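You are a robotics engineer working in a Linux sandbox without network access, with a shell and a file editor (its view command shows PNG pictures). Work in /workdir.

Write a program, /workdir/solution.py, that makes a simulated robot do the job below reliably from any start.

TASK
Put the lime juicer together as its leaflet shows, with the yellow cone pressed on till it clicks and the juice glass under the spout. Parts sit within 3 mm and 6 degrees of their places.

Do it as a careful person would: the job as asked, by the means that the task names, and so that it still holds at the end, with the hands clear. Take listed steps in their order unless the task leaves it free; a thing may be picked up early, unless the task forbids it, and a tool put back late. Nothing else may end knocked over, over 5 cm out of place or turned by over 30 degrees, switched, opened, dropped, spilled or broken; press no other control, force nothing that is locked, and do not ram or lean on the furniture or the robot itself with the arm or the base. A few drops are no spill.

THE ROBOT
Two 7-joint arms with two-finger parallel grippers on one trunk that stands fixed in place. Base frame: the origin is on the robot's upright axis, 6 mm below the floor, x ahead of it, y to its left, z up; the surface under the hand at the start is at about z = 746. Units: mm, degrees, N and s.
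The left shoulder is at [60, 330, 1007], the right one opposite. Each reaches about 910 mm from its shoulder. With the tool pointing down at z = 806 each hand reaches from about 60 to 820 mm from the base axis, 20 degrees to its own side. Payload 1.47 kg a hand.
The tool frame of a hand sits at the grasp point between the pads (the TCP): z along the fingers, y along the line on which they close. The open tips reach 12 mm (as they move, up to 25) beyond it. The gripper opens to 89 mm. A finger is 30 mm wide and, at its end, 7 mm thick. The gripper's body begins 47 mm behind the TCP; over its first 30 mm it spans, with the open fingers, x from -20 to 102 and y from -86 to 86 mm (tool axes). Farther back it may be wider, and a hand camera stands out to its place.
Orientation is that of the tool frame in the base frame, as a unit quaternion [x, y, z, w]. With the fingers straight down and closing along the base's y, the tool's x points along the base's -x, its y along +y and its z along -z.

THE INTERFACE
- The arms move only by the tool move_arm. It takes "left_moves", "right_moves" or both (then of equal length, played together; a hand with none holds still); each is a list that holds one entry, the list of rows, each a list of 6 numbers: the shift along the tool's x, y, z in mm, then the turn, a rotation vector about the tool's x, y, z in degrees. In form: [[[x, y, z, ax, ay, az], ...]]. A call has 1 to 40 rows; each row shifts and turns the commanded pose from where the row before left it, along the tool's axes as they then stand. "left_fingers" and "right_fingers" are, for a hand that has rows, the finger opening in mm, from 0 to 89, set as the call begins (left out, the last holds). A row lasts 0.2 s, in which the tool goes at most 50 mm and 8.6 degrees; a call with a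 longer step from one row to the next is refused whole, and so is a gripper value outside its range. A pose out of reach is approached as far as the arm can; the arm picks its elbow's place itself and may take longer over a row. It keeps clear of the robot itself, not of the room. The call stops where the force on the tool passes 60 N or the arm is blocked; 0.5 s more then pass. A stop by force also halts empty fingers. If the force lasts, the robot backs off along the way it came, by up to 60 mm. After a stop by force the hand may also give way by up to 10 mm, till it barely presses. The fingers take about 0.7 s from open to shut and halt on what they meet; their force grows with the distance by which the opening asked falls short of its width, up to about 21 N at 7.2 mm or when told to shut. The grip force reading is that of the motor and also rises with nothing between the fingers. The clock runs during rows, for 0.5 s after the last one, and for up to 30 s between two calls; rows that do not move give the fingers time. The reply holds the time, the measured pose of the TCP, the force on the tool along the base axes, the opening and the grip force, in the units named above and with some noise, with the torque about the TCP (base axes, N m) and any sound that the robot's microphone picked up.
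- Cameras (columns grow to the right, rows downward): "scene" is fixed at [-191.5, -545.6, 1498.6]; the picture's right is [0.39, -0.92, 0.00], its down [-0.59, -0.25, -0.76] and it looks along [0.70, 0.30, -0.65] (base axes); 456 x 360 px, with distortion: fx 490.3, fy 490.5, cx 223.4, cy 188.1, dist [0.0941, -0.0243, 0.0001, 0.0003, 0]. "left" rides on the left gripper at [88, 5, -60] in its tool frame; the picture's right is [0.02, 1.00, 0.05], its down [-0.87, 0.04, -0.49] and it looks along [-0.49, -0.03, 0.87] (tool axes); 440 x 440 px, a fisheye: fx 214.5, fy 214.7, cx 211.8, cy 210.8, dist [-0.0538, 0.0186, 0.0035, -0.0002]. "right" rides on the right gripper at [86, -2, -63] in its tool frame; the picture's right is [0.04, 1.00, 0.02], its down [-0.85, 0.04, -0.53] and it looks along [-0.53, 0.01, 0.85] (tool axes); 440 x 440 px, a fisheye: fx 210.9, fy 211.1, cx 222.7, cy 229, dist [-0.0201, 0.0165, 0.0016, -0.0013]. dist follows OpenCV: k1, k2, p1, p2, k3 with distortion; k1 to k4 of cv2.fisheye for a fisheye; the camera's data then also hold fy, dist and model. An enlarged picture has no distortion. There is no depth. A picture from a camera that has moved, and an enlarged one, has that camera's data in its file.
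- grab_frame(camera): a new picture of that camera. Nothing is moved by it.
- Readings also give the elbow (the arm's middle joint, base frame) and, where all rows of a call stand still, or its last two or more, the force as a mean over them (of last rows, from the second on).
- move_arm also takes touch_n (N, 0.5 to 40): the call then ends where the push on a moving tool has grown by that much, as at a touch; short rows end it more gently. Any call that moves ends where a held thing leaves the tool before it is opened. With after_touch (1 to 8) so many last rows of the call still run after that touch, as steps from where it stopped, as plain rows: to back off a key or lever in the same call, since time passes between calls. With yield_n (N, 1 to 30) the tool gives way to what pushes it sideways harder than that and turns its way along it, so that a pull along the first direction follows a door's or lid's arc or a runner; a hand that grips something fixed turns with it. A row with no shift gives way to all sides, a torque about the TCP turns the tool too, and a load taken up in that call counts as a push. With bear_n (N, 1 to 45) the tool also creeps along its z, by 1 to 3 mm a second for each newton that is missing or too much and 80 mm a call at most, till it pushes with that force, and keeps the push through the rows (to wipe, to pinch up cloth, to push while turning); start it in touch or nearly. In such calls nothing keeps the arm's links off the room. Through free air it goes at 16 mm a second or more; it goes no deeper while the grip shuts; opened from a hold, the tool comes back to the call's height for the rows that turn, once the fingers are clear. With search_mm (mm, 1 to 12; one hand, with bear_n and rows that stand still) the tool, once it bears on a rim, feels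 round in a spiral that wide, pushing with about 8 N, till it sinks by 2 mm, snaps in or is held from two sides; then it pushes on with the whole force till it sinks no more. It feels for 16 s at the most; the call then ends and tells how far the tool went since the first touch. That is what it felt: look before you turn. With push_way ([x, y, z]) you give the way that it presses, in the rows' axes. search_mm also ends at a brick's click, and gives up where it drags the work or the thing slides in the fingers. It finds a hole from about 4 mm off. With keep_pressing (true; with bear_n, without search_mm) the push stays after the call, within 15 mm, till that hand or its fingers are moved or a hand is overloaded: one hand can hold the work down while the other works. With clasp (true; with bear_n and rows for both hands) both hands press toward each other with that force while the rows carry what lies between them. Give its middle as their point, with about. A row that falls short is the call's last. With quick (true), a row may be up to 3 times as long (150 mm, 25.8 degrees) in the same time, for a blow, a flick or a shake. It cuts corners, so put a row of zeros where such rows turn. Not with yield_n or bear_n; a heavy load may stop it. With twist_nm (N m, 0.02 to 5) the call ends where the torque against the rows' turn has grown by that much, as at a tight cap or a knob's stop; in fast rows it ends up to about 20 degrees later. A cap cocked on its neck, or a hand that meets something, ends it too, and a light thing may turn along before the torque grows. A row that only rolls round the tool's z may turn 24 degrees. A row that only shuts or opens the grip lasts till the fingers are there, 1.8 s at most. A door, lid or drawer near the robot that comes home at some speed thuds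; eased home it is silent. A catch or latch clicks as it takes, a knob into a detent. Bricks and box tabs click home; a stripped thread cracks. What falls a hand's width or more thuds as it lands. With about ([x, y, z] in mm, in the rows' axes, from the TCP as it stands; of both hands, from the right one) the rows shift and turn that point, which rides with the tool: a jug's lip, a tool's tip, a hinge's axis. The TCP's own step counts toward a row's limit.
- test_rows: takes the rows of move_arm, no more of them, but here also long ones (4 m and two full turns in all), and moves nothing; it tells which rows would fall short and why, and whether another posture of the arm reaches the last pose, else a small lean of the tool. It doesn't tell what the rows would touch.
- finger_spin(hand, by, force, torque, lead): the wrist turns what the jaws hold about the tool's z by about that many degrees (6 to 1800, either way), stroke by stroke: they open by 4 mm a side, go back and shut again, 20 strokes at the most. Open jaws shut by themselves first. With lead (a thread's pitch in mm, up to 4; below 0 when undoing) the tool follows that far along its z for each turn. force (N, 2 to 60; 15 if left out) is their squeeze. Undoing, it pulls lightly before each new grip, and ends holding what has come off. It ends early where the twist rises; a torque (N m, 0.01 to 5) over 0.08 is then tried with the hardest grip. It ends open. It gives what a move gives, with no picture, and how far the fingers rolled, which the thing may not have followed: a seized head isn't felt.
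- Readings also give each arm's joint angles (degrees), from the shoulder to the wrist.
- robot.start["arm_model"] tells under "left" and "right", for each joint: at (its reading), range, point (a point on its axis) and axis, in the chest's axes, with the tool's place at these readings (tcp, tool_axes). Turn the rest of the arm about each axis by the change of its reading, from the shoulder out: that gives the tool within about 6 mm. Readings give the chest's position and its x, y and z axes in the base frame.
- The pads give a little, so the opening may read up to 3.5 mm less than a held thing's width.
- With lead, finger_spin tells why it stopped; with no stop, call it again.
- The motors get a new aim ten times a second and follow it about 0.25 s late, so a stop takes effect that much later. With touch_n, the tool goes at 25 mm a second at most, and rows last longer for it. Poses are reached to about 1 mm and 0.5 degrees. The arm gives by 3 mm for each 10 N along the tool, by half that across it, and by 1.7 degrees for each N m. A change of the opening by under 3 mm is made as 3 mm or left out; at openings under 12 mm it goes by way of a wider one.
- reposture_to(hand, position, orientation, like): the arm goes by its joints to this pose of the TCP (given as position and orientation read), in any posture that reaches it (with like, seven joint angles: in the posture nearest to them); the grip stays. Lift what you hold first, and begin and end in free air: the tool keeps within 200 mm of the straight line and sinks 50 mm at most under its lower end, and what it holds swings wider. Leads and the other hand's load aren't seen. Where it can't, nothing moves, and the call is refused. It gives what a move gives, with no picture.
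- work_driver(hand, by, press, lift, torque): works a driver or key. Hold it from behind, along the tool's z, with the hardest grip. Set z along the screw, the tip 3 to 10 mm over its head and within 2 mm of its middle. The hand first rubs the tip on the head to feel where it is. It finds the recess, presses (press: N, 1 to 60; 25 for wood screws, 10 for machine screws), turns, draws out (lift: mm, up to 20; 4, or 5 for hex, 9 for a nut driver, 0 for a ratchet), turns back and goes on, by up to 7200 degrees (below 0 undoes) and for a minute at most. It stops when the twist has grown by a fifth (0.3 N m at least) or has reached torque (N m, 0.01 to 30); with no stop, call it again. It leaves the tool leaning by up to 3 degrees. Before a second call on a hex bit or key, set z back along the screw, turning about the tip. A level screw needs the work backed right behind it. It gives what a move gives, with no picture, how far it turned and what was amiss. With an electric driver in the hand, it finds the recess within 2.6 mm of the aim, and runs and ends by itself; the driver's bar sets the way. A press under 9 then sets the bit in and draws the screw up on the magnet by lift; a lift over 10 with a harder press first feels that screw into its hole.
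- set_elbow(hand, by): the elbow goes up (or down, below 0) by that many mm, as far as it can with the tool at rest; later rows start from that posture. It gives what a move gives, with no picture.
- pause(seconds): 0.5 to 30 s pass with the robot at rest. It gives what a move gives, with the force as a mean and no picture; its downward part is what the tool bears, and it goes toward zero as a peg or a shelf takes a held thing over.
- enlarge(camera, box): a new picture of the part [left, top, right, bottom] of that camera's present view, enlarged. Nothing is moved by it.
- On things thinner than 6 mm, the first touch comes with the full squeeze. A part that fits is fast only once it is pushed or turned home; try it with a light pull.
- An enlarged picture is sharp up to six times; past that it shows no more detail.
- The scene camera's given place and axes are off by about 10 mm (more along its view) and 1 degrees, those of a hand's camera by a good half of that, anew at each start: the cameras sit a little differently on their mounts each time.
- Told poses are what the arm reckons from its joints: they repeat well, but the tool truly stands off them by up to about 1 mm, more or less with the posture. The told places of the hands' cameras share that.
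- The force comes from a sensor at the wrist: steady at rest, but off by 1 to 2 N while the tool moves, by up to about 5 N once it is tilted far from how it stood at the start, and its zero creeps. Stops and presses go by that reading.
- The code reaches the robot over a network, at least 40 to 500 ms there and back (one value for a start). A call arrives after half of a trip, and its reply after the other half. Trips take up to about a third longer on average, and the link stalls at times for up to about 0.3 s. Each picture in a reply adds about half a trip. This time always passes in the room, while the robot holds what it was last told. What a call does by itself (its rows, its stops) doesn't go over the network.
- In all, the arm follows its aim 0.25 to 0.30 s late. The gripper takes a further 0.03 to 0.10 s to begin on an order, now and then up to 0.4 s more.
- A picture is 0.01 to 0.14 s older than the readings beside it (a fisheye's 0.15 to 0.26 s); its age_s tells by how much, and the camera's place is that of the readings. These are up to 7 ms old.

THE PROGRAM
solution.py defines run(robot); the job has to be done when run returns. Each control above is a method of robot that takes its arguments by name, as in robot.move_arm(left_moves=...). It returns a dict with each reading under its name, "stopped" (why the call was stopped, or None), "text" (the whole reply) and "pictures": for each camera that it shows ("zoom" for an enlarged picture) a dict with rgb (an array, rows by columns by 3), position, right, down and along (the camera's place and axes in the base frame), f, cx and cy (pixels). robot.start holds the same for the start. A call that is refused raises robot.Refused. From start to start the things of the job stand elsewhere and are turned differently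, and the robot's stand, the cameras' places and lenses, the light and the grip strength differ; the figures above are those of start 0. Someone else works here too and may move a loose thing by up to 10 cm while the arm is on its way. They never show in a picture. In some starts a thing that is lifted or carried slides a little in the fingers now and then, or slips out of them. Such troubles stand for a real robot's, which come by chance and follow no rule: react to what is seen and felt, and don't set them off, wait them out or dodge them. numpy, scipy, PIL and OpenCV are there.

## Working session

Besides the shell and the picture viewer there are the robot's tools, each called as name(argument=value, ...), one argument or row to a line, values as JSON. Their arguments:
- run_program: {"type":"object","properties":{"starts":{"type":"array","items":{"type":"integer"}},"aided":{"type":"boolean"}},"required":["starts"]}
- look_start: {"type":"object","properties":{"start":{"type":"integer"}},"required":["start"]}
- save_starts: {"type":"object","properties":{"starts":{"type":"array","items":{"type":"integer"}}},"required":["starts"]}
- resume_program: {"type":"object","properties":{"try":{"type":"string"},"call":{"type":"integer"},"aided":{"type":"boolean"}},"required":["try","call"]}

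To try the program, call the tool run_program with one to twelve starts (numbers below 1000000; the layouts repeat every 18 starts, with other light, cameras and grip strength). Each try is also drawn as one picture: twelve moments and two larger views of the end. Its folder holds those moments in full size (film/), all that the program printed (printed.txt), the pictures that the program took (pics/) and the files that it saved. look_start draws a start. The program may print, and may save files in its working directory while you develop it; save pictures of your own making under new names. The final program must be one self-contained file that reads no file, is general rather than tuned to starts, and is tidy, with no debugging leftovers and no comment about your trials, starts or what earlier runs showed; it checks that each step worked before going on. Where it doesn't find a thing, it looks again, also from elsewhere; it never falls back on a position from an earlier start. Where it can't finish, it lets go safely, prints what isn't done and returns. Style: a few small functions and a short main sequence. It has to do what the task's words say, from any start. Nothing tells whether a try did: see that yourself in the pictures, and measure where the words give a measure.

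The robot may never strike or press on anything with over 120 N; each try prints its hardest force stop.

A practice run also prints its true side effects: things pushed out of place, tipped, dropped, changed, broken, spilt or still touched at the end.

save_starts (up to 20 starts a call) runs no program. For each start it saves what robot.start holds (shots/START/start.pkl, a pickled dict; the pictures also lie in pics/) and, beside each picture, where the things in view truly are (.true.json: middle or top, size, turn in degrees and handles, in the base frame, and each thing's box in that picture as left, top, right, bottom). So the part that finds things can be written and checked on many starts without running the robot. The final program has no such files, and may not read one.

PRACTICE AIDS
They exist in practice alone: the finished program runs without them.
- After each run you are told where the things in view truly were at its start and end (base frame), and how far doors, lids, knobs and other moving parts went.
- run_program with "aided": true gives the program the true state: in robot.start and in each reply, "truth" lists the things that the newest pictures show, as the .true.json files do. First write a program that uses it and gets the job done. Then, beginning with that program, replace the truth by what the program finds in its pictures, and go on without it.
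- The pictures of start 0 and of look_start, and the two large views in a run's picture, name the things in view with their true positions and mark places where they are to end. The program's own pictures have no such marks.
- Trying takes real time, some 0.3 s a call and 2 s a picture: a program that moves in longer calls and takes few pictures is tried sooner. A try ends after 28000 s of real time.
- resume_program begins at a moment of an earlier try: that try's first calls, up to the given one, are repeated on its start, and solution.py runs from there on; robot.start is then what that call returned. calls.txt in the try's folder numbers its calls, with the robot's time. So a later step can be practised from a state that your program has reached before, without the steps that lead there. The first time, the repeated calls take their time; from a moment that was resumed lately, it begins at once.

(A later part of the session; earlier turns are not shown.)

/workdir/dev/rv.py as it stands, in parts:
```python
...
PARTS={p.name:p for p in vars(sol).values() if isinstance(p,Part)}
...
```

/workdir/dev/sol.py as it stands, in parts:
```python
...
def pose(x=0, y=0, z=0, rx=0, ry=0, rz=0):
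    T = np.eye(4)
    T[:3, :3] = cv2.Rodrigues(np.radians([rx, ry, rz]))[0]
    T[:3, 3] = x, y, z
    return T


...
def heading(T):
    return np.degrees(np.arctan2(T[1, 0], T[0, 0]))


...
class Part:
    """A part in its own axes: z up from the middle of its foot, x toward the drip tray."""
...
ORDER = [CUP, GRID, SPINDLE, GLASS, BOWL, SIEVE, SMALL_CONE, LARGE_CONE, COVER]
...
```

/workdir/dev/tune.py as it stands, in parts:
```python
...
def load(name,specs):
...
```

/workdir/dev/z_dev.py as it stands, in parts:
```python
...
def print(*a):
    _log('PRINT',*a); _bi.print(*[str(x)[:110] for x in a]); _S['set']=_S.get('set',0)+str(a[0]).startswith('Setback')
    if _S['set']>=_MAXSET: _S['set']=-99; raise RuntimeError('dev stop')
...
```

```bash
cd /workdir
cat > dev/bias2.py <<'E'
from rv import *
import collections
np.set_printoptions(precision=1,suppress=True)
D=collections.defaultdict(list)
for f in sorted(glob.glob('/workdir/runs/*/views.pkl')):
    if int(f[14:17])<int(sys.argv[1]): continue
    V=pickle.load(open(f,'rb'))
    for p,v in zip(V,V[1:]):
        if v['hand'] and not p['hand'] and len(v['uses'])>=3:
            n,T,s=v['uses'][-1]; t=v['truth'].get({'yellow cone':'small cone','orange cone':'large cone'}.get(n,n)); Part.size=v['size']
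            if not t or norm((T-v['uses'][-2][1])[:3,3])>.01: continue
            tool,held=v['hand']; c=np.array(t['centre'])-pose(rz=t['yaw']-90)[:3,0]*15.5*Part.size*(n=='juice bowl')
            ax=pose(rz=heading(tool))[:3,:2]
            e=np.array([((X@pose(z=PARTS[n].height/2))[:3,3]-c)@ax for X in (tool@held,T)])
            if abs(e).max()<5 and t['tilt']<4: D[n].append([*e,e.mean(0)])
for p in ORDER:
    a=np.array(D[p.name]); print(f'{p.name:14}',len(a),*[f'{w} {a[:,k].mean(0)} rms {np.sqrt((a[:,k]**2).mean(0))}' for k,w in enumerate(('prior','firm','mid'))])
E
python3 dev/bias2.py 22
```

```text
drip cup       28 prior [0.3 0. ] rms [1.  0.6] firm [ 0.8 -0. ] rms [1.3 0.6] mid [0.6 0. ] rms [1.2 0.6]
drip grid      24 prior [-0.6 -0. ] rms [0.9 0.5] firm [-1.  -0.1] rms [1.4 0.7] mid [-0.8 -0.1] rms [1.1 0.6]
drive spindle  20 prior [-0.1  0. ] rms [0.6 0.7] firm [-0.1 -0. ] rms [0.7 0.6] mid [-0.1  0. ] rms [0.7 0.6]
juice glass    24 prior [-0.   0.1] rms [0.6 0.8] firm [ 0.4 -0. ] rms [0.7 0.9] mid [0.2 0. ] rms [0.6 0.8]
juice bowl     21 prior [-0.3  0. ] rms [0.6 0.4] firm [-0.3  0.1] rms [0.7 0.5] mid [-0.3  0.1] rms [0.6 0.4]
pulp sieve     19 prior [ 0.  -0.1] rms [0.6 0.5] firm [0.2 0.1] rms [0.7 0.6] mid [ 0.1 -0. ] rms [0.6 0.5]
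yellow cone    12 prior [ 0.1 -0.4] rms [0.6 0.6] firm [ 0.4 -0.1] rms [0.7 0.4] mid [ 0.2 -0.2] rms [0.6 0.5]
orange cone    10 prior [ 0.2 -0.1] rms [0.7 0.4] firm [ 0.2 -0. ] rms [0.6 0.3] mid [ 0.2 -0.1] rms [0.7 0.3]
dust cover     9 prior [0.5 0.4] rms [0.6 0.7] firm [0.7 0.5] rms [0.9 0.7] mid [0.6 0.4] rms [0.7 0.6]
```

```bash
cd /workdir && cat build.sh && wc src/*.py dev/z_dev.py && cat src/c_task.py
```

```text
#!/bin/bash
cd /workdir; if [ "$1" = final ]; then cat src/a_vision.py src/b_arm.py src/c_task.py > solution.py; else cat src/a_vision.py src/b_arm.py src/c_task.py dev/z_dev.py > solution.py; fi
cat src/a_vision.py src/b_arm.py src/c_task.py > dev/sol.py; python3 -m py_compile solution.py
  489  3414 24425 src/a_vision.py
  187  1093  8733 src/b_arm.py
  607  4008 29652 src/c_task.py
  118   518  8567 dev/z_dev.py
 1401  9033 71377 total


# ---------------------------------------------------------------- the work place

ORDER = [CUP, GRID, SPINDLE, GLASS, BOWL, SIEVE, SMALL_CONE, LARGE_CONE, COVER]
CONES = [SMALL_CONE, LARGE_CONE]
ON_TRAY = [CUP, GRID, GLASS]
ON_BASE = [SPINDLE, BOWL, SIEVE, SMALL_CONE, LARGE_CONE, COVER]
RESTS_ON = {GRID: CUP, GLASS: GRID, SIEVE: BOWL, SMALL_CONE: SPINDLE, LARGE_CONE: SMALL_CONE, COVER: SIEVE}
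PLAINEST_FIRST = [SIEVE, BOWL, LARGE_CONE, SMALL_CONE, CUP, COVER, SPINDLE, GRID, GLASS]
WHOLE_BOARD = 130, 260


class Bench:
    """The arms, and what is known of where things are."""

    def __init__(self, robot):
        self.arms = [Arm(robot, 'left'), Arm(robot, 'right')]
        self.workers = []     # the arms that reach the juicer, once their cameras are calibrated
        self.board = self.base = None
        self.loose = {}       # poses of the parts still to be fitted
        self.last = {}        # where the parts that a hand went for were last known to be
        self.fitted = {}      # poses of the fitted parts, in the juicer's axes
        self.bad_grips = []   # tool poses at which the fingers failed

    def things(self, without=None):
        poses = {BASE: self.base, **self.loose, **{part: self.base @ T for part, T in self.fitted.items()}}
        return {part: T for part, T in poses.items() if part is not without}

    def relief(self, without=None):
        return Relief(self.board, self.things(without))

    def top(self):
        return max(T[2, 3] + part.height for part, T in self.things().items())

    def seat(self, part):
        """Where a part belongs; this follows the part below where that sits a little off its middle."""
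        below = RESTS_ON.get(part)
        off = self.fitted[below][:2, 3] - (below.seat[0] * part.size, 0) if below in self.fitted else np.zeros(2)
        off = off * (.4 if part is GLASS else .8)
        return self.base @ pose(part.seat[0] * part.size + off[0], off[1], part.seat[1] * part.size)

    def seated(self, part, T, leeway=0):
        off = inv(self.seat(part)) @ T
        turn = wrap(heading(off), part.period) if part.period > 90 else 0
        return (norm(off[:2, 3]) < part.play + leeway and -6 < off[2, 3] < 3.5
                and tilt(off) < 2 + 60 / part.radius and abs(turn) < 5)

    def on_grid(self, part, T):
        return part is GLASS and norm((T - self.seat(part))[:3, 3]) < 25

    def free_place(self, arm):
        """A place on the board with room round it, at a handy distance from the arm."""
        places = self.board @ shifted(pose(), span(100, 20), span(260, 20))
        things = [*self.things().items(), (BOWL, self.seat(CUP))]
        room = np.min([norm((places - T)[:, :2, 3], axis=1) - part.radius for part, T in things], 0)
        return places[np.argmax(np.minimum(room, 120) - abs(norm(places[:, :2, 3] - arm.shoulder[:2], axis=1) - 490) / 4)]

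    def nearest(self, T):
        return min(self.workers, key=lambda arm: norm(T[:3, 3] - arm.shoulder))

    def clicked(self):
        return any(arm.clicked for arm in self.arms)

    def look(self, arm, part, T):
        """An enlarged view of a part that is expected at T."""
        out = part.annex[0] / 7
        near = [(other, at) for other, at in self.things().items() if norm((at - T)[:2, 3]) < 150]
        return arm.look((T @ pose(out, 0, part.height * .6))[:3, 3], np.hypot(part.radius, part.height / 2) + out + 12, near)


def park(bench, arm):
    """Takes a hand up and to its own end of the table, out of the other arm's way."""
    out = 0 if bench.base is None else 500 + arm.sign * bench.base[1, 3]
    home = pose(370, arm.sign * np.clip(out, 400, 520), arm.shoulder[2] + 90) @ DOWN
    if norm((arm.tool - home)[:3, 3]) > 30:
        arm.rise(bench.top() + 85)
        arm.swing(home)


def travel(bench, arm, goal, opening=None):
    """Takes an empty hand over everything on the board to a pose."""
    for other in bench.arms:
        if other is not arm:
            park(bench, other)
    if norm((goal - arm.tool)[:2, 3]) > 25 or norm(six(inv(arm.tool) @ goal)[3:]) > 30:
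        arm.rise(bench.top() + 85)
        arm.swing(at_least(goal, bench.top() + 85))
    if not np.allclose(arm.aim, goal) or opening is not None and abs(arm.read('opening') - opening) > 3:
        arm.go(at_least(goal, min(arm.tool[2, 3], bench.top() + 45)), goal, opening=opening)


def safe_height(bench, part, held, tools, margin):
    """The height at which a hand, and the part that it holds, would be clear of other things at all of these poses."""
    points = apply(tools, np.vstack([Gripper(part.width).skin(), apply(held, part.skin(8))]))
    gaps = np.minimum(bench.relief().gaps(points, margin), points[..., 2] - bench.board[2, 3] - 65)
    return (tools[:, 2, 3] - gaps.min(1)).max() + 25


def carry(bench, arm, part, held, goal):
    """Takes a held part over whatever stands in its way."""
    height = max(safe_height(bench, part, held, arm.way([goal], 15), 24), goal[2, 3])
    gently = [backed(arm.aim, by) for by in (3, 8, 15, 25)]
    arm.go(*gently, at_least(gently[-1], height), at_least(goal, height), goal, step=30)


# ---------------------------------------------------------------- finding things

def vantage(arm, T, height, twist, aside=0):
    """A tool pose within easy reach from which to look at T."""
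    return arm.drawn_in(pose(*T[:3, 3] + (0, 0, height), rz=arm.bearing(T) + twist) @ DOWN @ pose(y=aside), 605)


def look_round(bench, T):
    """Views of a place from four sides."""
    arm, views = bench.nearest(T), []
    for twist in np.array([135, 45, -45, -135]) * (1 if arm.twist(arm.tool) > 0 else -1):
        travel(bench, arm, at_least(vantage(arm, T, 190, twist), bench.top() + 85), opening=89)
        views.append(arm.look(T[:3, 3], 160))
    return views


def find_juicer(bench):
    """Finds board and juicer base roughly; if they don't show from where the hands are, from other places."""
    views = [arm.first_view for arm in bench.arms] if bench.board is None else []
    for twist in (110, -110, 0, None):
        if views:
            board, size = find_board(views, bench.arms[0].shoulder[2] - 255)
            base, score = search(views, BASE, Relief(board, {}), board, WHOLE_BOARD)
            if score > .7 * BASE.least:
                bench.board, bench.base, Part.size = board, base, Part.size * size
                return
        if twist is None:
            raise Trouble('the juicer base is not in sight')
        for arm in bench.arms:
            park(bench, arm)
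        for arm in bench.arms:
            arm.swing(vantage(arm, pose(*arm.shoulder + (420, -120 * arm.sign, 0)), 100, twist * arm.sign))
        views = [arm.look() for arm in bench.arms]


def fingertips(T, facing, lean):
    """The tool pose in which the shut fingers rest on a point."""
    return (pose(*T[:3, 3], rz=facing) @ pose(z=9 * abs(np.sin(np.radians(lean)))) @ DOWN
            @ pose(ry=lean) @ pose(z=-tip_length(0)))


def feel_deck(bench, arm, deck):
    """The pose of the base's top face with its height found by touch."""
    touch = min((fingertips(deck, arm.bearing(deck), lean) for lean in (0, 10, 20)), key=arm.strain)
    travel(bench, arm, raised(touch, 25), opening=0)
    felt = arm.feel_to(raised(touch, -25))
    deck = raised(deck, arm.tool[2, 3] - touch[2, 3])
    arm.go(raised(touch, 40))
    if not felt:
        raise Trouble('the fingers did not feel the juicer base')
    return deck


def calibrate(bench, arm):
    """Looks at the juicer base from all round and feels it; corrects the camera's mount and gives the base's pose."""
    views, seen = [], []
    way = 1 if arm.twist(arm.tool) > 0 else -1
    for twist, height, aside in ((140, 300, 0), (100, 220, 50), (20, 290, -70), (-40, 220, 60), (-130, 250, -60)):
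        travel(bench, arm, vantage(arm, bench.base, height, twist * way, aside), opening=89)
        views.append(bench.look(arm, BASE, bench.base))
        seen.append(spot(views[-1], BASE, seen[-1] if seen else bench.base, 21, 16 if seen else 32)[0])
        if scores(views[-1], BASE, seen[-1][None]) < .6 * BASE.least:
            raise Trouble('the juicer base is not where it was')
    deck = feel_deck(bench, arm, pose(*np.mean(seen, 0)[:3, 3], rz=heading(seen[-1])) @ pose(z=DECK * Part.size))
    base, size, mount = fit(views, BASE, deck @ pose(z=-DECK * Part.size), (20, 20, 0, 0, 0, 3, .04, 6, 6, 6, .7, .7, .7),
                            pivot=deck, first=seen, reaches=(3, 3, 2, 2, 1.3, 1))
    Part.size *= size
    for view in views:
        view.mount = arm.mount @ mount
    if min(scores(view, BASE, base[None]) for view in views) < BASE.least:
        raise Trouble('the juicer base moved while it was looked at')
    arm.mount = arm.mount @ mount
    return base


def survey(bench):
    """Looks over the whole board for the parts that are still loose."""
    views = []
    for y, twist in ((-210, 120), (-110, -120), (110, 120), (210, -120)):
        over = bench.board @ pose(20, y)
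        arm = bench.nearest(over)
        travel(bench, arm, at_least(vantage(arm, over, 260, twist), bench.top() + 85), opening=89)
        views.append(arm.look())
    boards = [fit(views, BOARD, raised(T, bench.base[2, 3] - T[2, 3]), (10, 10, 0, 0, 0, 2), reaches=(10, 5, 3, 2))[0]
              for T in (bench.board, find_board(views, bench.base[2, 3])[0])]
    bench.board, bench.loose = max(boards, key=lambda T: agreed(views, BOARD, T[None])[0]), {}
    for part in PLAINEST_FIRST:
        if part not in bench.fitted:
            T, score = search(views, part, bench.relief(), bench.board, WHOLE_BOARD)
            if score > .55 * part.least:
                bench.loose[part] = T


def get_ready(bench):
    """Finds the juicer, calibrates the arms that reach it, and finds the parts."""
    find_juicer(bench)
    arms = sorted(bench.arms, key=lambda arm: arm.stretch(bench.base @ DOWN))
    arms = [arm for arm in arms if arm is arms[0] or arm.stretch(raised(bench.base, 200) @ DOWN) < FULL_STRETCH + 90]
    bench.base = calibrate(bench, arms[0])
    for arm in arms[1:]:
        size, deck = Part.size, raised(bench.base, DECK * Part.size)
        offset = (deck - raised(calibrate(bench, arm), DECK * Part.size))[:3, 3]
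        if norm(offset) > 4:
            raise Trouble('the juicer base moved while it was looked at')
        arm.offset, arm.aim = arm.offset + offset, pose(*offset) @ arm.aim
        Part.size = (Part.size + size) / 2
        bench.base = raised(deck, -DECK * Part.size)
    bench.workers = arms
    survey(bench)


def hunt(bench, views, part, place):
    """A part's pose round a place, standing on the board or else fallen, and its score."""
    relief = bench.relief()
    for view in views:
        view.forget({BOARD: bench.board, **bench.things()})
    upright = search(views, part, relief, place, (130, 130))
    if upright[1] > part.least + .3:
        return upright
    fallen = search(views, part, relief, place, (65, 65), fallen=True)
    return fallen if fallen[1] > upright[1] + .03 else upright


def find_again(bench, part):
    """Looks for a missing part: where it seems to stand, where it was last, and then farther and farther off."""
    survey(bench)
    last = bench.last.get(part, bench.board)
    all_over = sorted(bench.board @ shifted(pose(), (-110, 80), (-285, -95, 95, 285)), key=lambda T: norm((T - last)[:2, 3]))
    likely = [bench.loose.pop(part)] if part in bench.loose else []
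    for T in [*likely, last, *all_over]:
        place = pose(*T[:2, 3], (T[2, 3] + bench.board[2, 3]) / 2, rz=heading(bench.board))
        T, score = hunt(bench, look_round(bench, place), part, place)
        if score > .2 + part.least / 2:
            bench.loose[part] = T
            return
    raise Trouble(f'the {part.name} is not in sight')


def standing_near(bench, views, part, T, reach):
    """The pose of a part that stands at the height of T and within a reach of it, and its score."""
    return search(views, part, Relief(raised(pose(*T[:3, 3]), part.sunk), {}), T, (reach, reach))


def follow_juicer(bench, views):
    """Finds the juicer again by its uppermost rim, in case it was moved."""
    rims = [BASE, *[part for part in (BOWL, SIEVE, COVER) if part in bench.last]][-2:]
    known = {part: bench.things().get(part, bench.seat(part)) for part in rims}
    seen = {part: standing_near(bench, views, part, known[part], 130) for part in rims}
    top = max(rims, key=lambda part: seen[part][1])
    shift = (seen[top][0] - known[top])[:2, 3]
    if seen[top][1] > .8 * top.least and norm(shift) > 2:
        bench.base = fit(views, BASE, turned(views, BASE, pose(*shift) @ bench.base), (.3, .3, 0, 0, 0, 2))[0]


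def check_stack(bench, views, stack):
    """Notes whether the last part that was brought to a stack is in its seat."""
    for part in reversed([part for part in stack if part in bench.last]):
        T, score = standing_near(bench, views, part, bench.seat(part), 0)
        shows = score > (.6 * part.least if part in bench.fitted else part.least + .12)
        if part is not GLASS:
            T = fit(views, part, T, (1.5, 1.5, 1.5, 1, 1))[0]
        if shows and part is GLASS:   # only a close look tells its exact place
            bench.loose[part] = T
        elif shows and bench.seated(part, T, leeway=2):
            bench.fitted.setdefault(part, inv(bench.base) @ T)
            bench.loose.pop(part, None)
        elif part in bench.fitted:
            bench.loose[part] = bench.base @ bench.fitted.pop(part)
        elif part in bench.loose:
            continue
        return


def inspect(bench):
    """Looks at the juicer from all round and notes what is in its seat."""
    views = look_round(bench, bench.base @ pose(30, 0, 70))
    follow_juicer(bench, views)
    check_stack(bench, views, ON_BASE)
    if GLASS not in bench.fitted:
        check_stack(bench, sorted(views, key=lambda view: -view.eye(bench.base)[0])[:2], ON_TRAY)


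# ---------------------------------------------------------------- choosing a grip

FACINGS = np.arange(0, 360, 10)
TURNS = np.array([pose(rz=facing) for facing in FACINGS])
Move = namedtuple('Move', 'cost arm take put to_seat opening')


def grip_pose(part, lean, side=1):
    """The tool's pose in the axes of the gripped part; with a lean of over 90 degrees it comes from the part's foot."""
    sine, cosine = abs(np.sin(np.radians(lean))), abs(np.cos(np.radians(lean)))
    if abs(lean) <= 90:
        height = max(part.tips * part.size + 11 * sine, part.brim + 15 * sine)
    else:
        height = min(part.height - 6, part.tips + 14) - 11 * sine
< truncated lines 312-313 >
...ing part
        past_axis = min(past_axis - part.brim, part.width / 2 - 2 - 15 * cosine)
    return (pose(past_axis * np.sign(lean), side * part.aside * part.size, height) @ DOWN
            @ pose(ry=lean) @ pose(z=-tip_length(part.width * part.size)))


def clear_of(part, T, tool, by):
    """The pose of a gripping tool, lifted till its fingers are that far over the part."""
    return backed(tool, part.height - part.tips + part.width / 2 * np.sin(np.radians(tilt(T))) + by)


def lookout(part, tool):
    """From where a hand that holds the part sees past it to its seat."""
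    return at_least(tool @ pose(-18, 0, -85), tool[2, 3] + part.entry + 30)


def crowding(relief, tools, opening):
    """How close the gripper comes to other things at each of these poses; 0 if it is well clear."""
    skin = Gripper(opening).skin()
    points, back = apply(tools, skin), tip_length(opening) - skin[:, 2]
    deepest = np.maximum(0, -relief.gaps(points).min(1))
    return 10 * deepest + 1000 * (relief.gaps(points[:, back > 30]) < 0).any(1) + sum(
        cost * (relief.gaps(points, margin) < np.minimum(margin, back / 4 - 1)).any(1)
        for margin, cost in ((0, 40), (2, 10), (4, 3), (8, 1), (12, .5)))


def blindness(relief, tools):
    """How far other things would block the camera's view of the fingers, a little over each of these poses."""
    points = apply(tools, np.linspace((87, 0, -90), (26, 0, -15), 12))
    return sum(cost * (relief.gaps(points, margin) < 0).any(1) for margin, cost in ((0, 10), (24, 3)))


def moves(bench, relief, arm, part, T, place=None, tip=0):
    """For each lean of the fingers, the arm's easiest way to take a part from T to its seat, or to a place on the board.

    There it may be tipped: a little, so that it settles on its foot, or by 90 degrees, so that it lies.
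    """
    def strain(*tools):
        return max(map(arm.strain, tools))

    def known(tool):
        return (30 * sum(norm(six(inv(bad) @ tool)) < 15 for bad in bench.bad_grips)
                - .2 * (norm(six(inv(arm.tool) @ tool)[3:]) < 10))

    to_seat, lying = place is None, tip == 90
    misfit = 5000 * (np.subtract.outer(FACINGS, FACINGS) % (part.period * to_seat or 10) > 0)
    if part is BOWL:          # the camera should see its spout
        misfit = misfit + (wrap(FACINGS) / 35) ** 2
    most = 30 if part.radius > 50 else min(30 + tilt(T), 90 if part.brim else 135)
    leans = [lean for lean in (0, 7, 14, 21, 30, 45, 60, 90, 135) if lean <= most]
    for lean, side in product({*leans, *np.negative(leans)}, (1, -1)[:1 + (part.aside > 0)]):
        stance = pose(ry=tip * np.sign(lean)) @ pose(z=-part.height / 2 * lying)
        rests = bench.seat(part) @ TURNS if to_seat else relief.dropped(place @ TURNS @ stance, part.skin(6))
        takes, puts = T @ TURNS @ grip_pose(part, lean, side), rests @ grip_pose(part, lean, side)
        wide, narrow = crowding(relief, takes, part.width + 16), crowding(relief, takes, part.width + 7) + 6
        take_cost = np.minimum(wide, narrow) + [strain(tool, raised(tool, 70)) + known(tool) for tool in takes]
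        put_cost = crowding(relief, raised(puts, part.drop + 1), part.width + 13) + [strain(tool, lookout(part, tool)) for tool in puts]
        take_cost, put_cost = take_cost + blindness(relief, takes), put_cost + blindness(relief, puts)
        if lying:             # it should be easy to set upright from there
            put_cost += [strain(rest @ grip_pose(part, 45 * np.sign(lean))) for rest in rests]
        if part is SPINDLE and to_seat and lean > 20:
            put_cost += 20    # the camera would not see its square foot
        turn = np.subtract.outer([arm.twist(tool) for tool in takes], [arm.twist(tool) for tool in puts])
        cost = np.add.outer(take_cost, put_cost) + misfit + abs(turn) / 120 + 12 * (not to_seat) + 33 * lying
        i, j = np.unravel_index(cost.argmin(), cost.shape)
        yield Move(cost[i, j], arm, takes[i], puts[j], to_seat, part.width + (16 if wide[i] < narrow[i] else 7))


def plan(bench, part, T):
    """The easiest move of a part to its seat; if it lies too awkwardly for that, to a free place first."""
    relief = bench.relief(without=part)
    options = [move for arm in bench.workers for move in moves(bench, relief, arm, part, T)]
    if min(move.cost for move in options) > 12:
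        tips = {0: part is not SPINDLE, 40: tilt(T) > 50 and part.height < 2 * part.radius, 90: tilt(T) > 50}
        for arm, tip in product(bench.workers, filter(tips.get, tips)):
            options += moves(bench, relief, arm, part, T, bench.free_place(arm), tip)
    best = min(options, key=lambda move: move.cost)
    if best.cost > 1000:
        raise Trouble(f'no hand can take the {part.name} as it lies')
    return best


# ---------------------------------------------------------------- fitting one part

def relocate(bench, view, thing, near):
    """Corrects the place of the base or of a fitted part by how far it shows shifted near a pose."""
    known = bench.things()[thing]
    T, score = spot(view, thing, known, 6)
    shift = pose(*(T @ inv(known) @ near - near)[:2, 3])
    if score < .6 * thing.least or norm(shift[:2, 3]) > 6:
        raise Trouble(f'the {thing.name} is not where it was')
    if thing is BASE:
        bench.base = shift @ known
    else:
        bench.fitted[thing] = inv(bench.base) @ shift @ known


def sight(bench, arm, part, T, lean):
    """The exact pose of a part that is expected at T, under the hand."""
    view = bench.look(arm, part, T)
    T, score = spot(view, part, T, lean=lean)
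    if score < part.least - .07:
        raise Trouble(f'the {part.name} is not where it should be')
    if bench.on_grid(part, T):
        relocate(bench, view, BASE, T)
    return T


def hover(bench, part):
    """Goes over a loose part and looks at it closely; gives its pose and the move planned for it."""
    T = bench.last[part] = bench.loose.pop(part)
    for _ in range(3):
        move = plan(bench, part, T)
        travel(bench, move.arm, clear_of(part, T, move.take, 37), move.opening)
        change = sight(bench, move.arm, part, T, lean=2 * (tilt(T) > .1)) @ inv(T)
        T, move = change @ T, move._replace(take=change @ move.take)
        if norm(six(change)[3:]) < 8:
            break
    return T, move


def pick(bench, arm, part, T, take):
    """Takes hold of a part; gives its pose in the tool's axes."""
    bench.bad_grips.append(take)
    arm.go(clear_of(part, T, take, 12))
    if arm.feel_to(take) and arm.tool[2, 3] > take[2, 3] + 3 + part.drop:
        raise Trouble(f'the fingers met something on their way to the {part.name}')
    arm.fingers(0)
    if abs(arm.read('opening') - part.width * part.size) > 2.5 + part.width / 15:
        let_go(arm, part, T)
        raise Trouble(f'the fingers missed the {part.name}')
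    bench.bad_grips.clear()
    return inv(arm.tool) @ T


def in_hand(bench, arm, part, held):
    """Looks how the part sits in the fingers now; it may have slid or swung between them."""
    T, pads = arm.tool @ held, arm.tool @ pose(z=12)
    view = bench.look(arm, part, T)
    slides = np.array(list(product(span(9, 1.5), np.arange(-9, 27, 1.5), span(15, 3))))
    poses = np.array([pads @ pose(x, 0, z, ry=swing) @ inv(pads) @ T for x, z, swing in slides])
    slid = poses[np.argmax(scores(view, part, poses) - norm(slides, axis=1) / 200)]
    slid = fit([view], part, slid, (2, .4, 2, .7, 2, 0, .005), pivot=pads)[0]
    firm = fit([view], part, T, (.3, .4, .05, .2, .2, 0, .02), pivot=pads)[0]
    doubt = .04 + min(norm(six(inv(pads) @ slid @ inv(T) @ pads)), 12) / 120
    T = slid if scores(view, part, slid[None]) > scores(view, part, firm[None]) + doubt else firm
    if part.period:
        marked = fit([view], part, turned([view], part, T, 180 if part is SPINDLE else 20), (.5, .5, .5, 0, 0, 6))[0]
        T = T @ pose(rz=heading(inv(T) @ marked))
    if scores(view, part, T[None]) < .6 * part.least or not arm.grips():
        raise Trouble(f'the {part.name} no longer sits in the fingers as it was taken')
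    return inv(arm.tool) @ T


def find_seat(bench, arm, part, held):
    """Looks past the held part at what it is to rest on."""
    seat = bench.seat(part)
    below = [BASE] * (part is GLASS) + [RESTS_ON.get(part, BASE)]
    view = arm.look(seat[:3, 3], below[0].radius + 25, [*bench.things().items(), (part, arm.tool @ held)])
    for thing in below:
        relocate(bench, view, thing, seat)


def bring(bench, arm, part, held, put):
    """Brings a held part over its seat. The glass comes from the side if the spout is already there."""
    if part is GLASS and BOWL in bench.fitted:
        put = pose(*45 * bench.base[:2, 0], -12) @ put
    over = lookout(part, put)
    carry(bench, arm, part, held, at_least(over, safe_height(bench, part, held, over[None], 6)))
    find_seat(bench, arm, part, held)
    arm.go(at_least(put, arm.aim[2, 3] - 7), raised(put, part.entry + 23), step=20)


def lower(bench, arm, part, held, seat):
    """Lowers the held part into its seat by touch; where it catches, looks again and tries close by."""
    nearby = [(0, 0), (0, 0), (1, 0), (-1, 0), (0, 1), (0, -1), (2, 0), (-2, 0), (1, 1), (-1, -1), (-1, 1), (1, -1)]
    for attempt, (x, y) in enumerate(nearby):
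        held = in_hand(bench, arm, part, held)
        now = heading(inv(seat) @ arm.tool @ held)
        turn = min(np.arange(0, 360, part.period) if part.period else [now],
                   key=lambda a: abs(wrap(a - now)) / 10 + arm.strain(seat @ pose(rz=a) @ inv(held)))
        goal = pose(*.8 * arm.tool[:2, :2] @ (x, y)) @ seat @ pose(rz=turn) @ inv(held)
        arm.go(at_least(arm.aim, goal[2, 3] + part.entry + 4), raised(goal, part.entry + 4), step=10)
        if not (arm.feel_to(raised(goal, -8)) and arm.grips()):
            raise Trouble(f'the {part.name} did not meet its seat')
        if arm.tool[2, 3] - goal[2, 3] < part.drop + min(2.3 + attempt / 2, 4.3):
            return straighten(bench, arm, seat @ pose(rz=turn)) if part in CONES else seat @ pose(rz=turn)
        arm.go(raised(goal, part.entry + 10), step=10)
    raise Trouble(f'the {part.name} does not go into its seat')


def straighten(bench, arm, T):
    """The spindle has play in its socket. If it leans, draws it upright by the cone that was just put on it at T."""
    back = (bench.base - T)[:2, 3]
    if norm(back) < 1.8:
        return T
    arm.go(pose(*back, 1) @ arm.aim, step=1)
    return pose(*back) @ T


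def set_down(bench, arm, part, held, put):
    """Sets a held part on the board; gives the pose in which it will rest."""
    if norm((arm.tool - put)[:3, 3]) > 30 or norm(six(inv(arm.tool) @ put)[3:]) > 5:
        carry(bench, arm, part, held, raised(put, 25))
    arm.feel_to(raised(put, -10))
    T = put @ held
    return T if tilt(T) > 50 else pose(*T[:2, 3], bench.board[2, 3] - part.sunk, rz=heading(T))


def let_go(arm, part, T):
    arm.play(arm.rows([backed(arm.aim, 1.5)], 9) + [STILL] * 2, max(part.width, arm.read('opening')) + 13)
    arm.go(clear_of(part, T, arm.tool, 30), step=12)


def move_part(bench, part):
    """Makes the move planned for a part, unless it turns out to be in its seat; gives the pose in which it then shows."""
    T, (_, arm, take, put, to_seat, _) = hover(bench, part)
    if bench.seated(part, T):
        return T
    held = pick(bench, arm, part, T, take)
    try:
        if to_seat and not bench.on_grid(part, T):
            bring(bench, arm, part, held, put)
        T = lower(bench, arm, part, held, bench.seat(part)) if to_seat else set_down(bench, arm, part, held, put)
    except Trouble:
        bench.last[part] = arm.tool @ held
        arm.fingers(0)
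        if arm.grips():
            bench.loose[part] = set_down(bench, arm, part, held, take)
            let_go(arm, part, T)
        raise
    bench.last[part] = T
    let_go(arm, part, T)
    return sight(bench, arm, part, T, lean=2 * (not to_seat or part not in (SPINDLE, *CONES)))


def fit_part(bench, part):
    """Puts a part in its seat, and sets it right if it then doesn't sit well."""
    if part not in bench.loose:
        find_again(bench, part)
    for leeway in (0, 0, .5, 1):
        T = move_part(bench, part)
        if bench.seated(part, T, leeway) or part is SMALL_CONE and bench.clicked():
            bench.fitted[part] = inv(bench.base) @ T
            return
        bench.loose[part] = T
    del bench.loose[part]
    raise Trouble(f'the {part.name} sits off its place')


def press_cone(bench):
    """Presses on the yellow cone's tip with shut fingers, in short strokes of growing force, till it clicks."""
    def sunk(by):             # the arm gives way outward under the load, so it aims a little inward
        return pose(*-by / 4 * pose(rz=arm.bearing(tool))[:2, 0], -by) @ tool

    tip = bench.things()[SMALL_CONE] @ pose(z=SMALL_CONE.height)
    options = [(arm, fingertips(tip, facing, lean)) for arm, lean, facing in product(bench.workers, span(15, 5), span(180, 15))]
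    arm, tool = min(options, key=lambda o: o[0].strain(raised(o[1], 15)) + (180 - tilt(o[1])) / 3 + o[0].stretch(o[1]) / 500)
    travel(bench, arm, raised(tool, 25), opening=0)
    for start, force in ((-5, 30), (-5, 40), (6, 40)):
        if not arm.clicked:
            arm.go(sunk(-8), sunk(start), step=10)
            arm.play(arm.rows([sunk(55)], 5), touch_n=force)
    arm.go(raised(tool, 40), step=12)
    if not arm.clicked:
        raise Trouble('the yellow cone did not click')


# ---------------------------------------------------------------- the job

def assemble(bench):
    """Does whatever is still to be done, in the leaflet's order."""
    for part in ORDER:
        if part is COVER:     # the work so far may have shaken the glass off its place
            bench.loose[GLASS] = bench.base @ bench.fitted.pop(GLASS)
            fit_part(bench, GLASS)
        if part not in bench.fitted:
            fit_part(bench, part)
        if part is SMALL_CONE and not bench.clicked():
            press_cone(bench)


def undone(bench):
    missing = [f'the {part.name} is not in its place' for part in ORDER if part not in bench.fitted]
    return missing + ['the yellow cone has not clicked'] * (not bench.clicked())


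def run(robot):
    bench, setbacks = Bench(robot), Counter()
    while max(setbacks.values(), default=0) < 6:
        try:
            (inspect if bench.workers else get_ready)(bench)
            if not undone(bench):
                break
            assemble(bench)
        except (Trouble, robot.Refused) as trouble:
            print(f'Setback: {trouble}.')
        setbacks[len(undone(bench))] += 1
    for arm in bench.arms:
        try:
            park(bench, arm)
        except (Trouble, robot.Refused) as trouble:
            print(f'The {arm.side} hand could not withdraw: {trouble}.')
    print('Not done: ' + '; '.join(undone(bench)) + '.' if undone(bench) else 'The juicer is together.')
```

```bash
cd /workdir && cat src/b_arm.py
```

```text
# ---------------------------------------------------------------- the arms

DOWN = pose(rx=180)           # fingers down, camera toward +x
STILL = [0.0] * 6
FULL_STRETCH = 640            # from shoulder to wrist


def tip_length(opening):
    """How far the finger tips reach beyond the TCP; they swing on links 55 mm long."""
    return np.sqrt(55 ** 2 - (opening / 2 - 9) ** 2) - 29.7


def raised(T, by):
    return pose(z=by) @ T


def at_least(T, height):
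    return raised(T, max(0, height - T[2, 3]))


def backed(tool, by):
    """The tool pose drawn upward along the faces of its fingers."""
    up = (0, 0, 1) - tool[2, 1] * tool[:3, 1]
    return pose(*by * up / norm(up)) @ tool


@dataclass
class Gripper:
    """The gripper's shape at one opening, in the tool's axes."""
    opening: float

    def holds(self, points):
        x, out = abs(points[..., 0]), abs(points[..., 1]) - self.opening / 2
        back = tip_length(self.opening) - points[..., 2]
        fingers = (x < 17) & (back > -1.5) & (out > -.8) & (out < np.where(back < 38, 15, 50))
        return fingers | (x < 28) & (points[..., 2] < -45)

    def skin(self):
        half, tip = self.opening / 2, tip_length(self.opening)
        corners = [(15, half, tip), (15, half + 7, tip), (8, half + 14, tip - 9), (15, half + 20, tip - 42),
                   (8, half + 50, -55), (22, 50, -50), (25, 0, -50), (25, 45, -77), (47, 25, -77), (47, 35, -170), (47, 40, -280)]
        edge = np.vstack([np.linspace(a, b, 4, endpoint=False) for a, b in zip(corners, corners[1:])])
        camera = [(x, y, z) for x, z in ((78, -68), (87, -63), (95, -58), (110, -82)) for y in span(16, 8)]
        return np.vstack([*[edge * (x, y, 1) for x, y in product(span(1, .5), (1, -1))], camera])


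class Arm:
    def __init__(self, robot, side):
        self.robot, self.side, self.reply = robot, side, robot.start
        self.sign = 1 if side == 'left' else -1
        self.shoulder = np.add(robot.start['chest position'], robot.start['arm_model'][side]['point'][0])
        self.offset = np.zeros(3)  # makes its reckoning agree with the other arm's
        self.aim = self.tool       # the commanded pose, from which rows count
        self.lens = robot.start['pictures'][side]
        self.mount, self.white = np.eye(4), white_of(self.lens)
        self.first_view = View(self.lens, self.mount, self.white)
        self.bracket = inv(self.tool) @ self.first_view.told
        self.clicked = False

    def read(self, name):
        return np.array(self.reply[f'{self.side}_{name}'])

    @property
    def tool(self):
        return pose(*self.read('position') + self.offset, *Rotation.from_quat(self.read('orientation')).as_rotvec(degrees=True))

    def bearing(self, T):
        x, y, _ = T[:3, 3] - self.shoulder
        return np.degrees(np.arctan2(y, x))

    def twist(self, T):
        """How far the wrist is turned from its middle with the tool at this pose."""
        return wrap(heading(T) - self.bearing(T))

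    def stretch(self, T):
        """The distance from shoulder to wrist with the tool at this pose."""
        x, y, z = (self.shoulder - T[:3, 3]) @ T[:3, :3]
        return np.hypot(np.hypot(x, y) - 76, z + 247)

    def strain(self, T):
        """How awkward a pose is: 0 for an easy one, 1000 and more for one out of reach."""
        stretch, lean = self.stretch(T), 180 - tilt(T)
        across_body = max(-self.sign * (T[1, 3] - back * T[1, 2]) for back in (0, 247))
        return (1000 * (stretch > FULL_STRETCH or lean > 65 or across_body > 235) + (max(0, stretch - 595) / 18) ** 2
                + (max(0, 280 - stretch) / 25) ** 2 + (self.twist(T) / 150) ** 10 + (lean / 14) ** 2)

    def drawn_in(self, T, stretch=FULL_STRETCH + 3):
        """The pose, drawn back toward the shoulder as far as the arm's length asks."""
        toward = (self.shoulder - T[:3, 3])[:2]
        for _ in range(int(norm(toward))):
            if self.stretch(T) <= stretch:
                break
            T = pose(*toward / norm(toward)) @ T
        return T

    def way(self, stops, step):
        """Poses from here through these stops; the wrist turns the way that keeps it off its end stop."""
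        poses = [self.aim]
        wrist = self.sign * self.read('joint angles')[6]
        twist = wrist + wrap(self.twist(self.aim) - wrist)
        for stop in stops:
            start, goal = poses[-1], self.twist(stop)
            if abs(goal) > 165 and goal * twist < 0:
                goal += 360 * np.sign(twist)
            spin, twist = goal + self.bearing(stop) - twist - self.bearing(start), goal
            shift = (stop - start)[:3, 3]
            rest = six(inv(start) @ pose(rz=-spin) @ stop)[3:]
            n = int(max(norm(shift) / step, (abs(spin) + norm(rest)) / 8)) + 1
            poses += [pose(*start[:3, 3] + shift * t, rz=spin * t) @ pose(0, 0, 0, *six(start)[3:]) @ pose(0, 0, 0, *rest * t)
                      for t in np.arange(1, n + 1) / n]
        return np.array([self.aim, *map(self.drawn_in, poses[1:])])

    def rows(self, stops, step):
        poses = self.way(stops, step)
        return [six(inv(a) @ b).tolist() for a, b in zip(poses, poses[1:])]

    def note(self, reply, aim):
        """Takes in the reply to a move; tells whether the move ran to its end."""
        self.reply = reply
        self.clicked |= any(sound in str(reply.get('heard')) for sound in ('snap', 'click'))
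        give = 2.5 + norm(self.read('contact_force'))
        self.aim = self.tool if reply['stopped'] or norm(six(inv(aim) @ self.tool)) > give else aim
        return not reply['stopped']

    def play(self, rows, opening=None, **options):
        """Plays rows; tells whether they all ran."""
        if opening is not None:
            options[f'{self.side}_fingers'] = float(min(opening, 89))
        for k in range(0, len(rows), 40):
            aim = self.aim
            for row in rows[k:k + 40]:
                aim = aim @ pose(*row)
            if not self.note(self.robot.move_arm(**{f'{self.side}_moves': [rows[k:k + 40]]}, **options), aim):
                return False
        return True

    def go(self, *stops, step=36, opening=None):
        if not self.play(self.rows(stops, step) + [STILL], opening):
            raise Trouble(self.reply['stopped'])
        if norm((self.tool - self.drawn_in(stops[-1]))[:3, 3]) > 25:
            raise Trouble(f'the {self.side} hand fell short of its aim')

    def swing(self, T):
        """Goes to about this pose by the joints, and ends with the elbow on top, clear of the room."""
        T = self.drawn_in(T, 610)
        twist = np.clip(self.twist(T), -155, 155)
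        T = pose(*T[:3, 3], rz=twist - self.twist(T)) @ pose(*-T[:3, 3]) @ T
        reply = self.robot.reposture_to(
            hand=self.side, position=(T[:3, 3] - self.offset).tolist(),
            orientation=Rotation.from_matrix(T[:3, :3]).as_quat().tolist(),
            like=[float(-self.sign * self.bearing(T @ pose(z=-247))), 0, 0, 90, 0, 90, float(self.sign * twist)])
        if not self.note(reply, T):
            raise Trouble(reply['stopped'])

    def feel_to(self, T):
        """Goes slowly toward a pose; tells whether it touched something on the way."""
        return not self.play(self.rows([T], 2.5), touch_n=4)

    def fingers(self, opening):
        self.play([STILL] * 3, opening)

    def grips(self):
        """Whether the shut fingers have something between them."""
        return self.read('opening') > 1.5

    def rise(self, height):
        if self.tool[2, 3] < height - 5:
            self.go(at_least(self.tool, height), step=30)

    def look(self, at=None, radius=0, blockers=()):
        """A new view: the whole one, or one enlarged to a ball round a point."""
        picture, blur = None, 1
        if at is not None:
            centre = apply(inv(self.tool @ self.bracket @ self.mount), at[None])[0]
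            middle = project(self.lens, centre)
            half = np.clip(self.lens['f'] * np.arctan(radius / norm(centre)), 37, 150)
            room = 230 - norm(middle - (self.lens['cx'], self.lens['cy']))
            if room > .85 * half:
                half = min(half, room)
                box = np.clip([middle - half, middle + half], 0, self.lens['rgb'].shape[1::-1])
                picture = self.robot.enlarge(camera=self.side, box=[int(v) for v in box.flat])['pictures']['zoom']
                blur = max(1.5, .5 * picture['f'] / norm(centre))
        picture = picture or self.robot.grab_frame(camera=self.side)['pictures'][self.side]
        return View({**picture, 'position': picture['position'] + self.offset}, self.mount, self.white, blur,
                    [*blockers, (Gripper(self.read('opening')), self.tool)])
```

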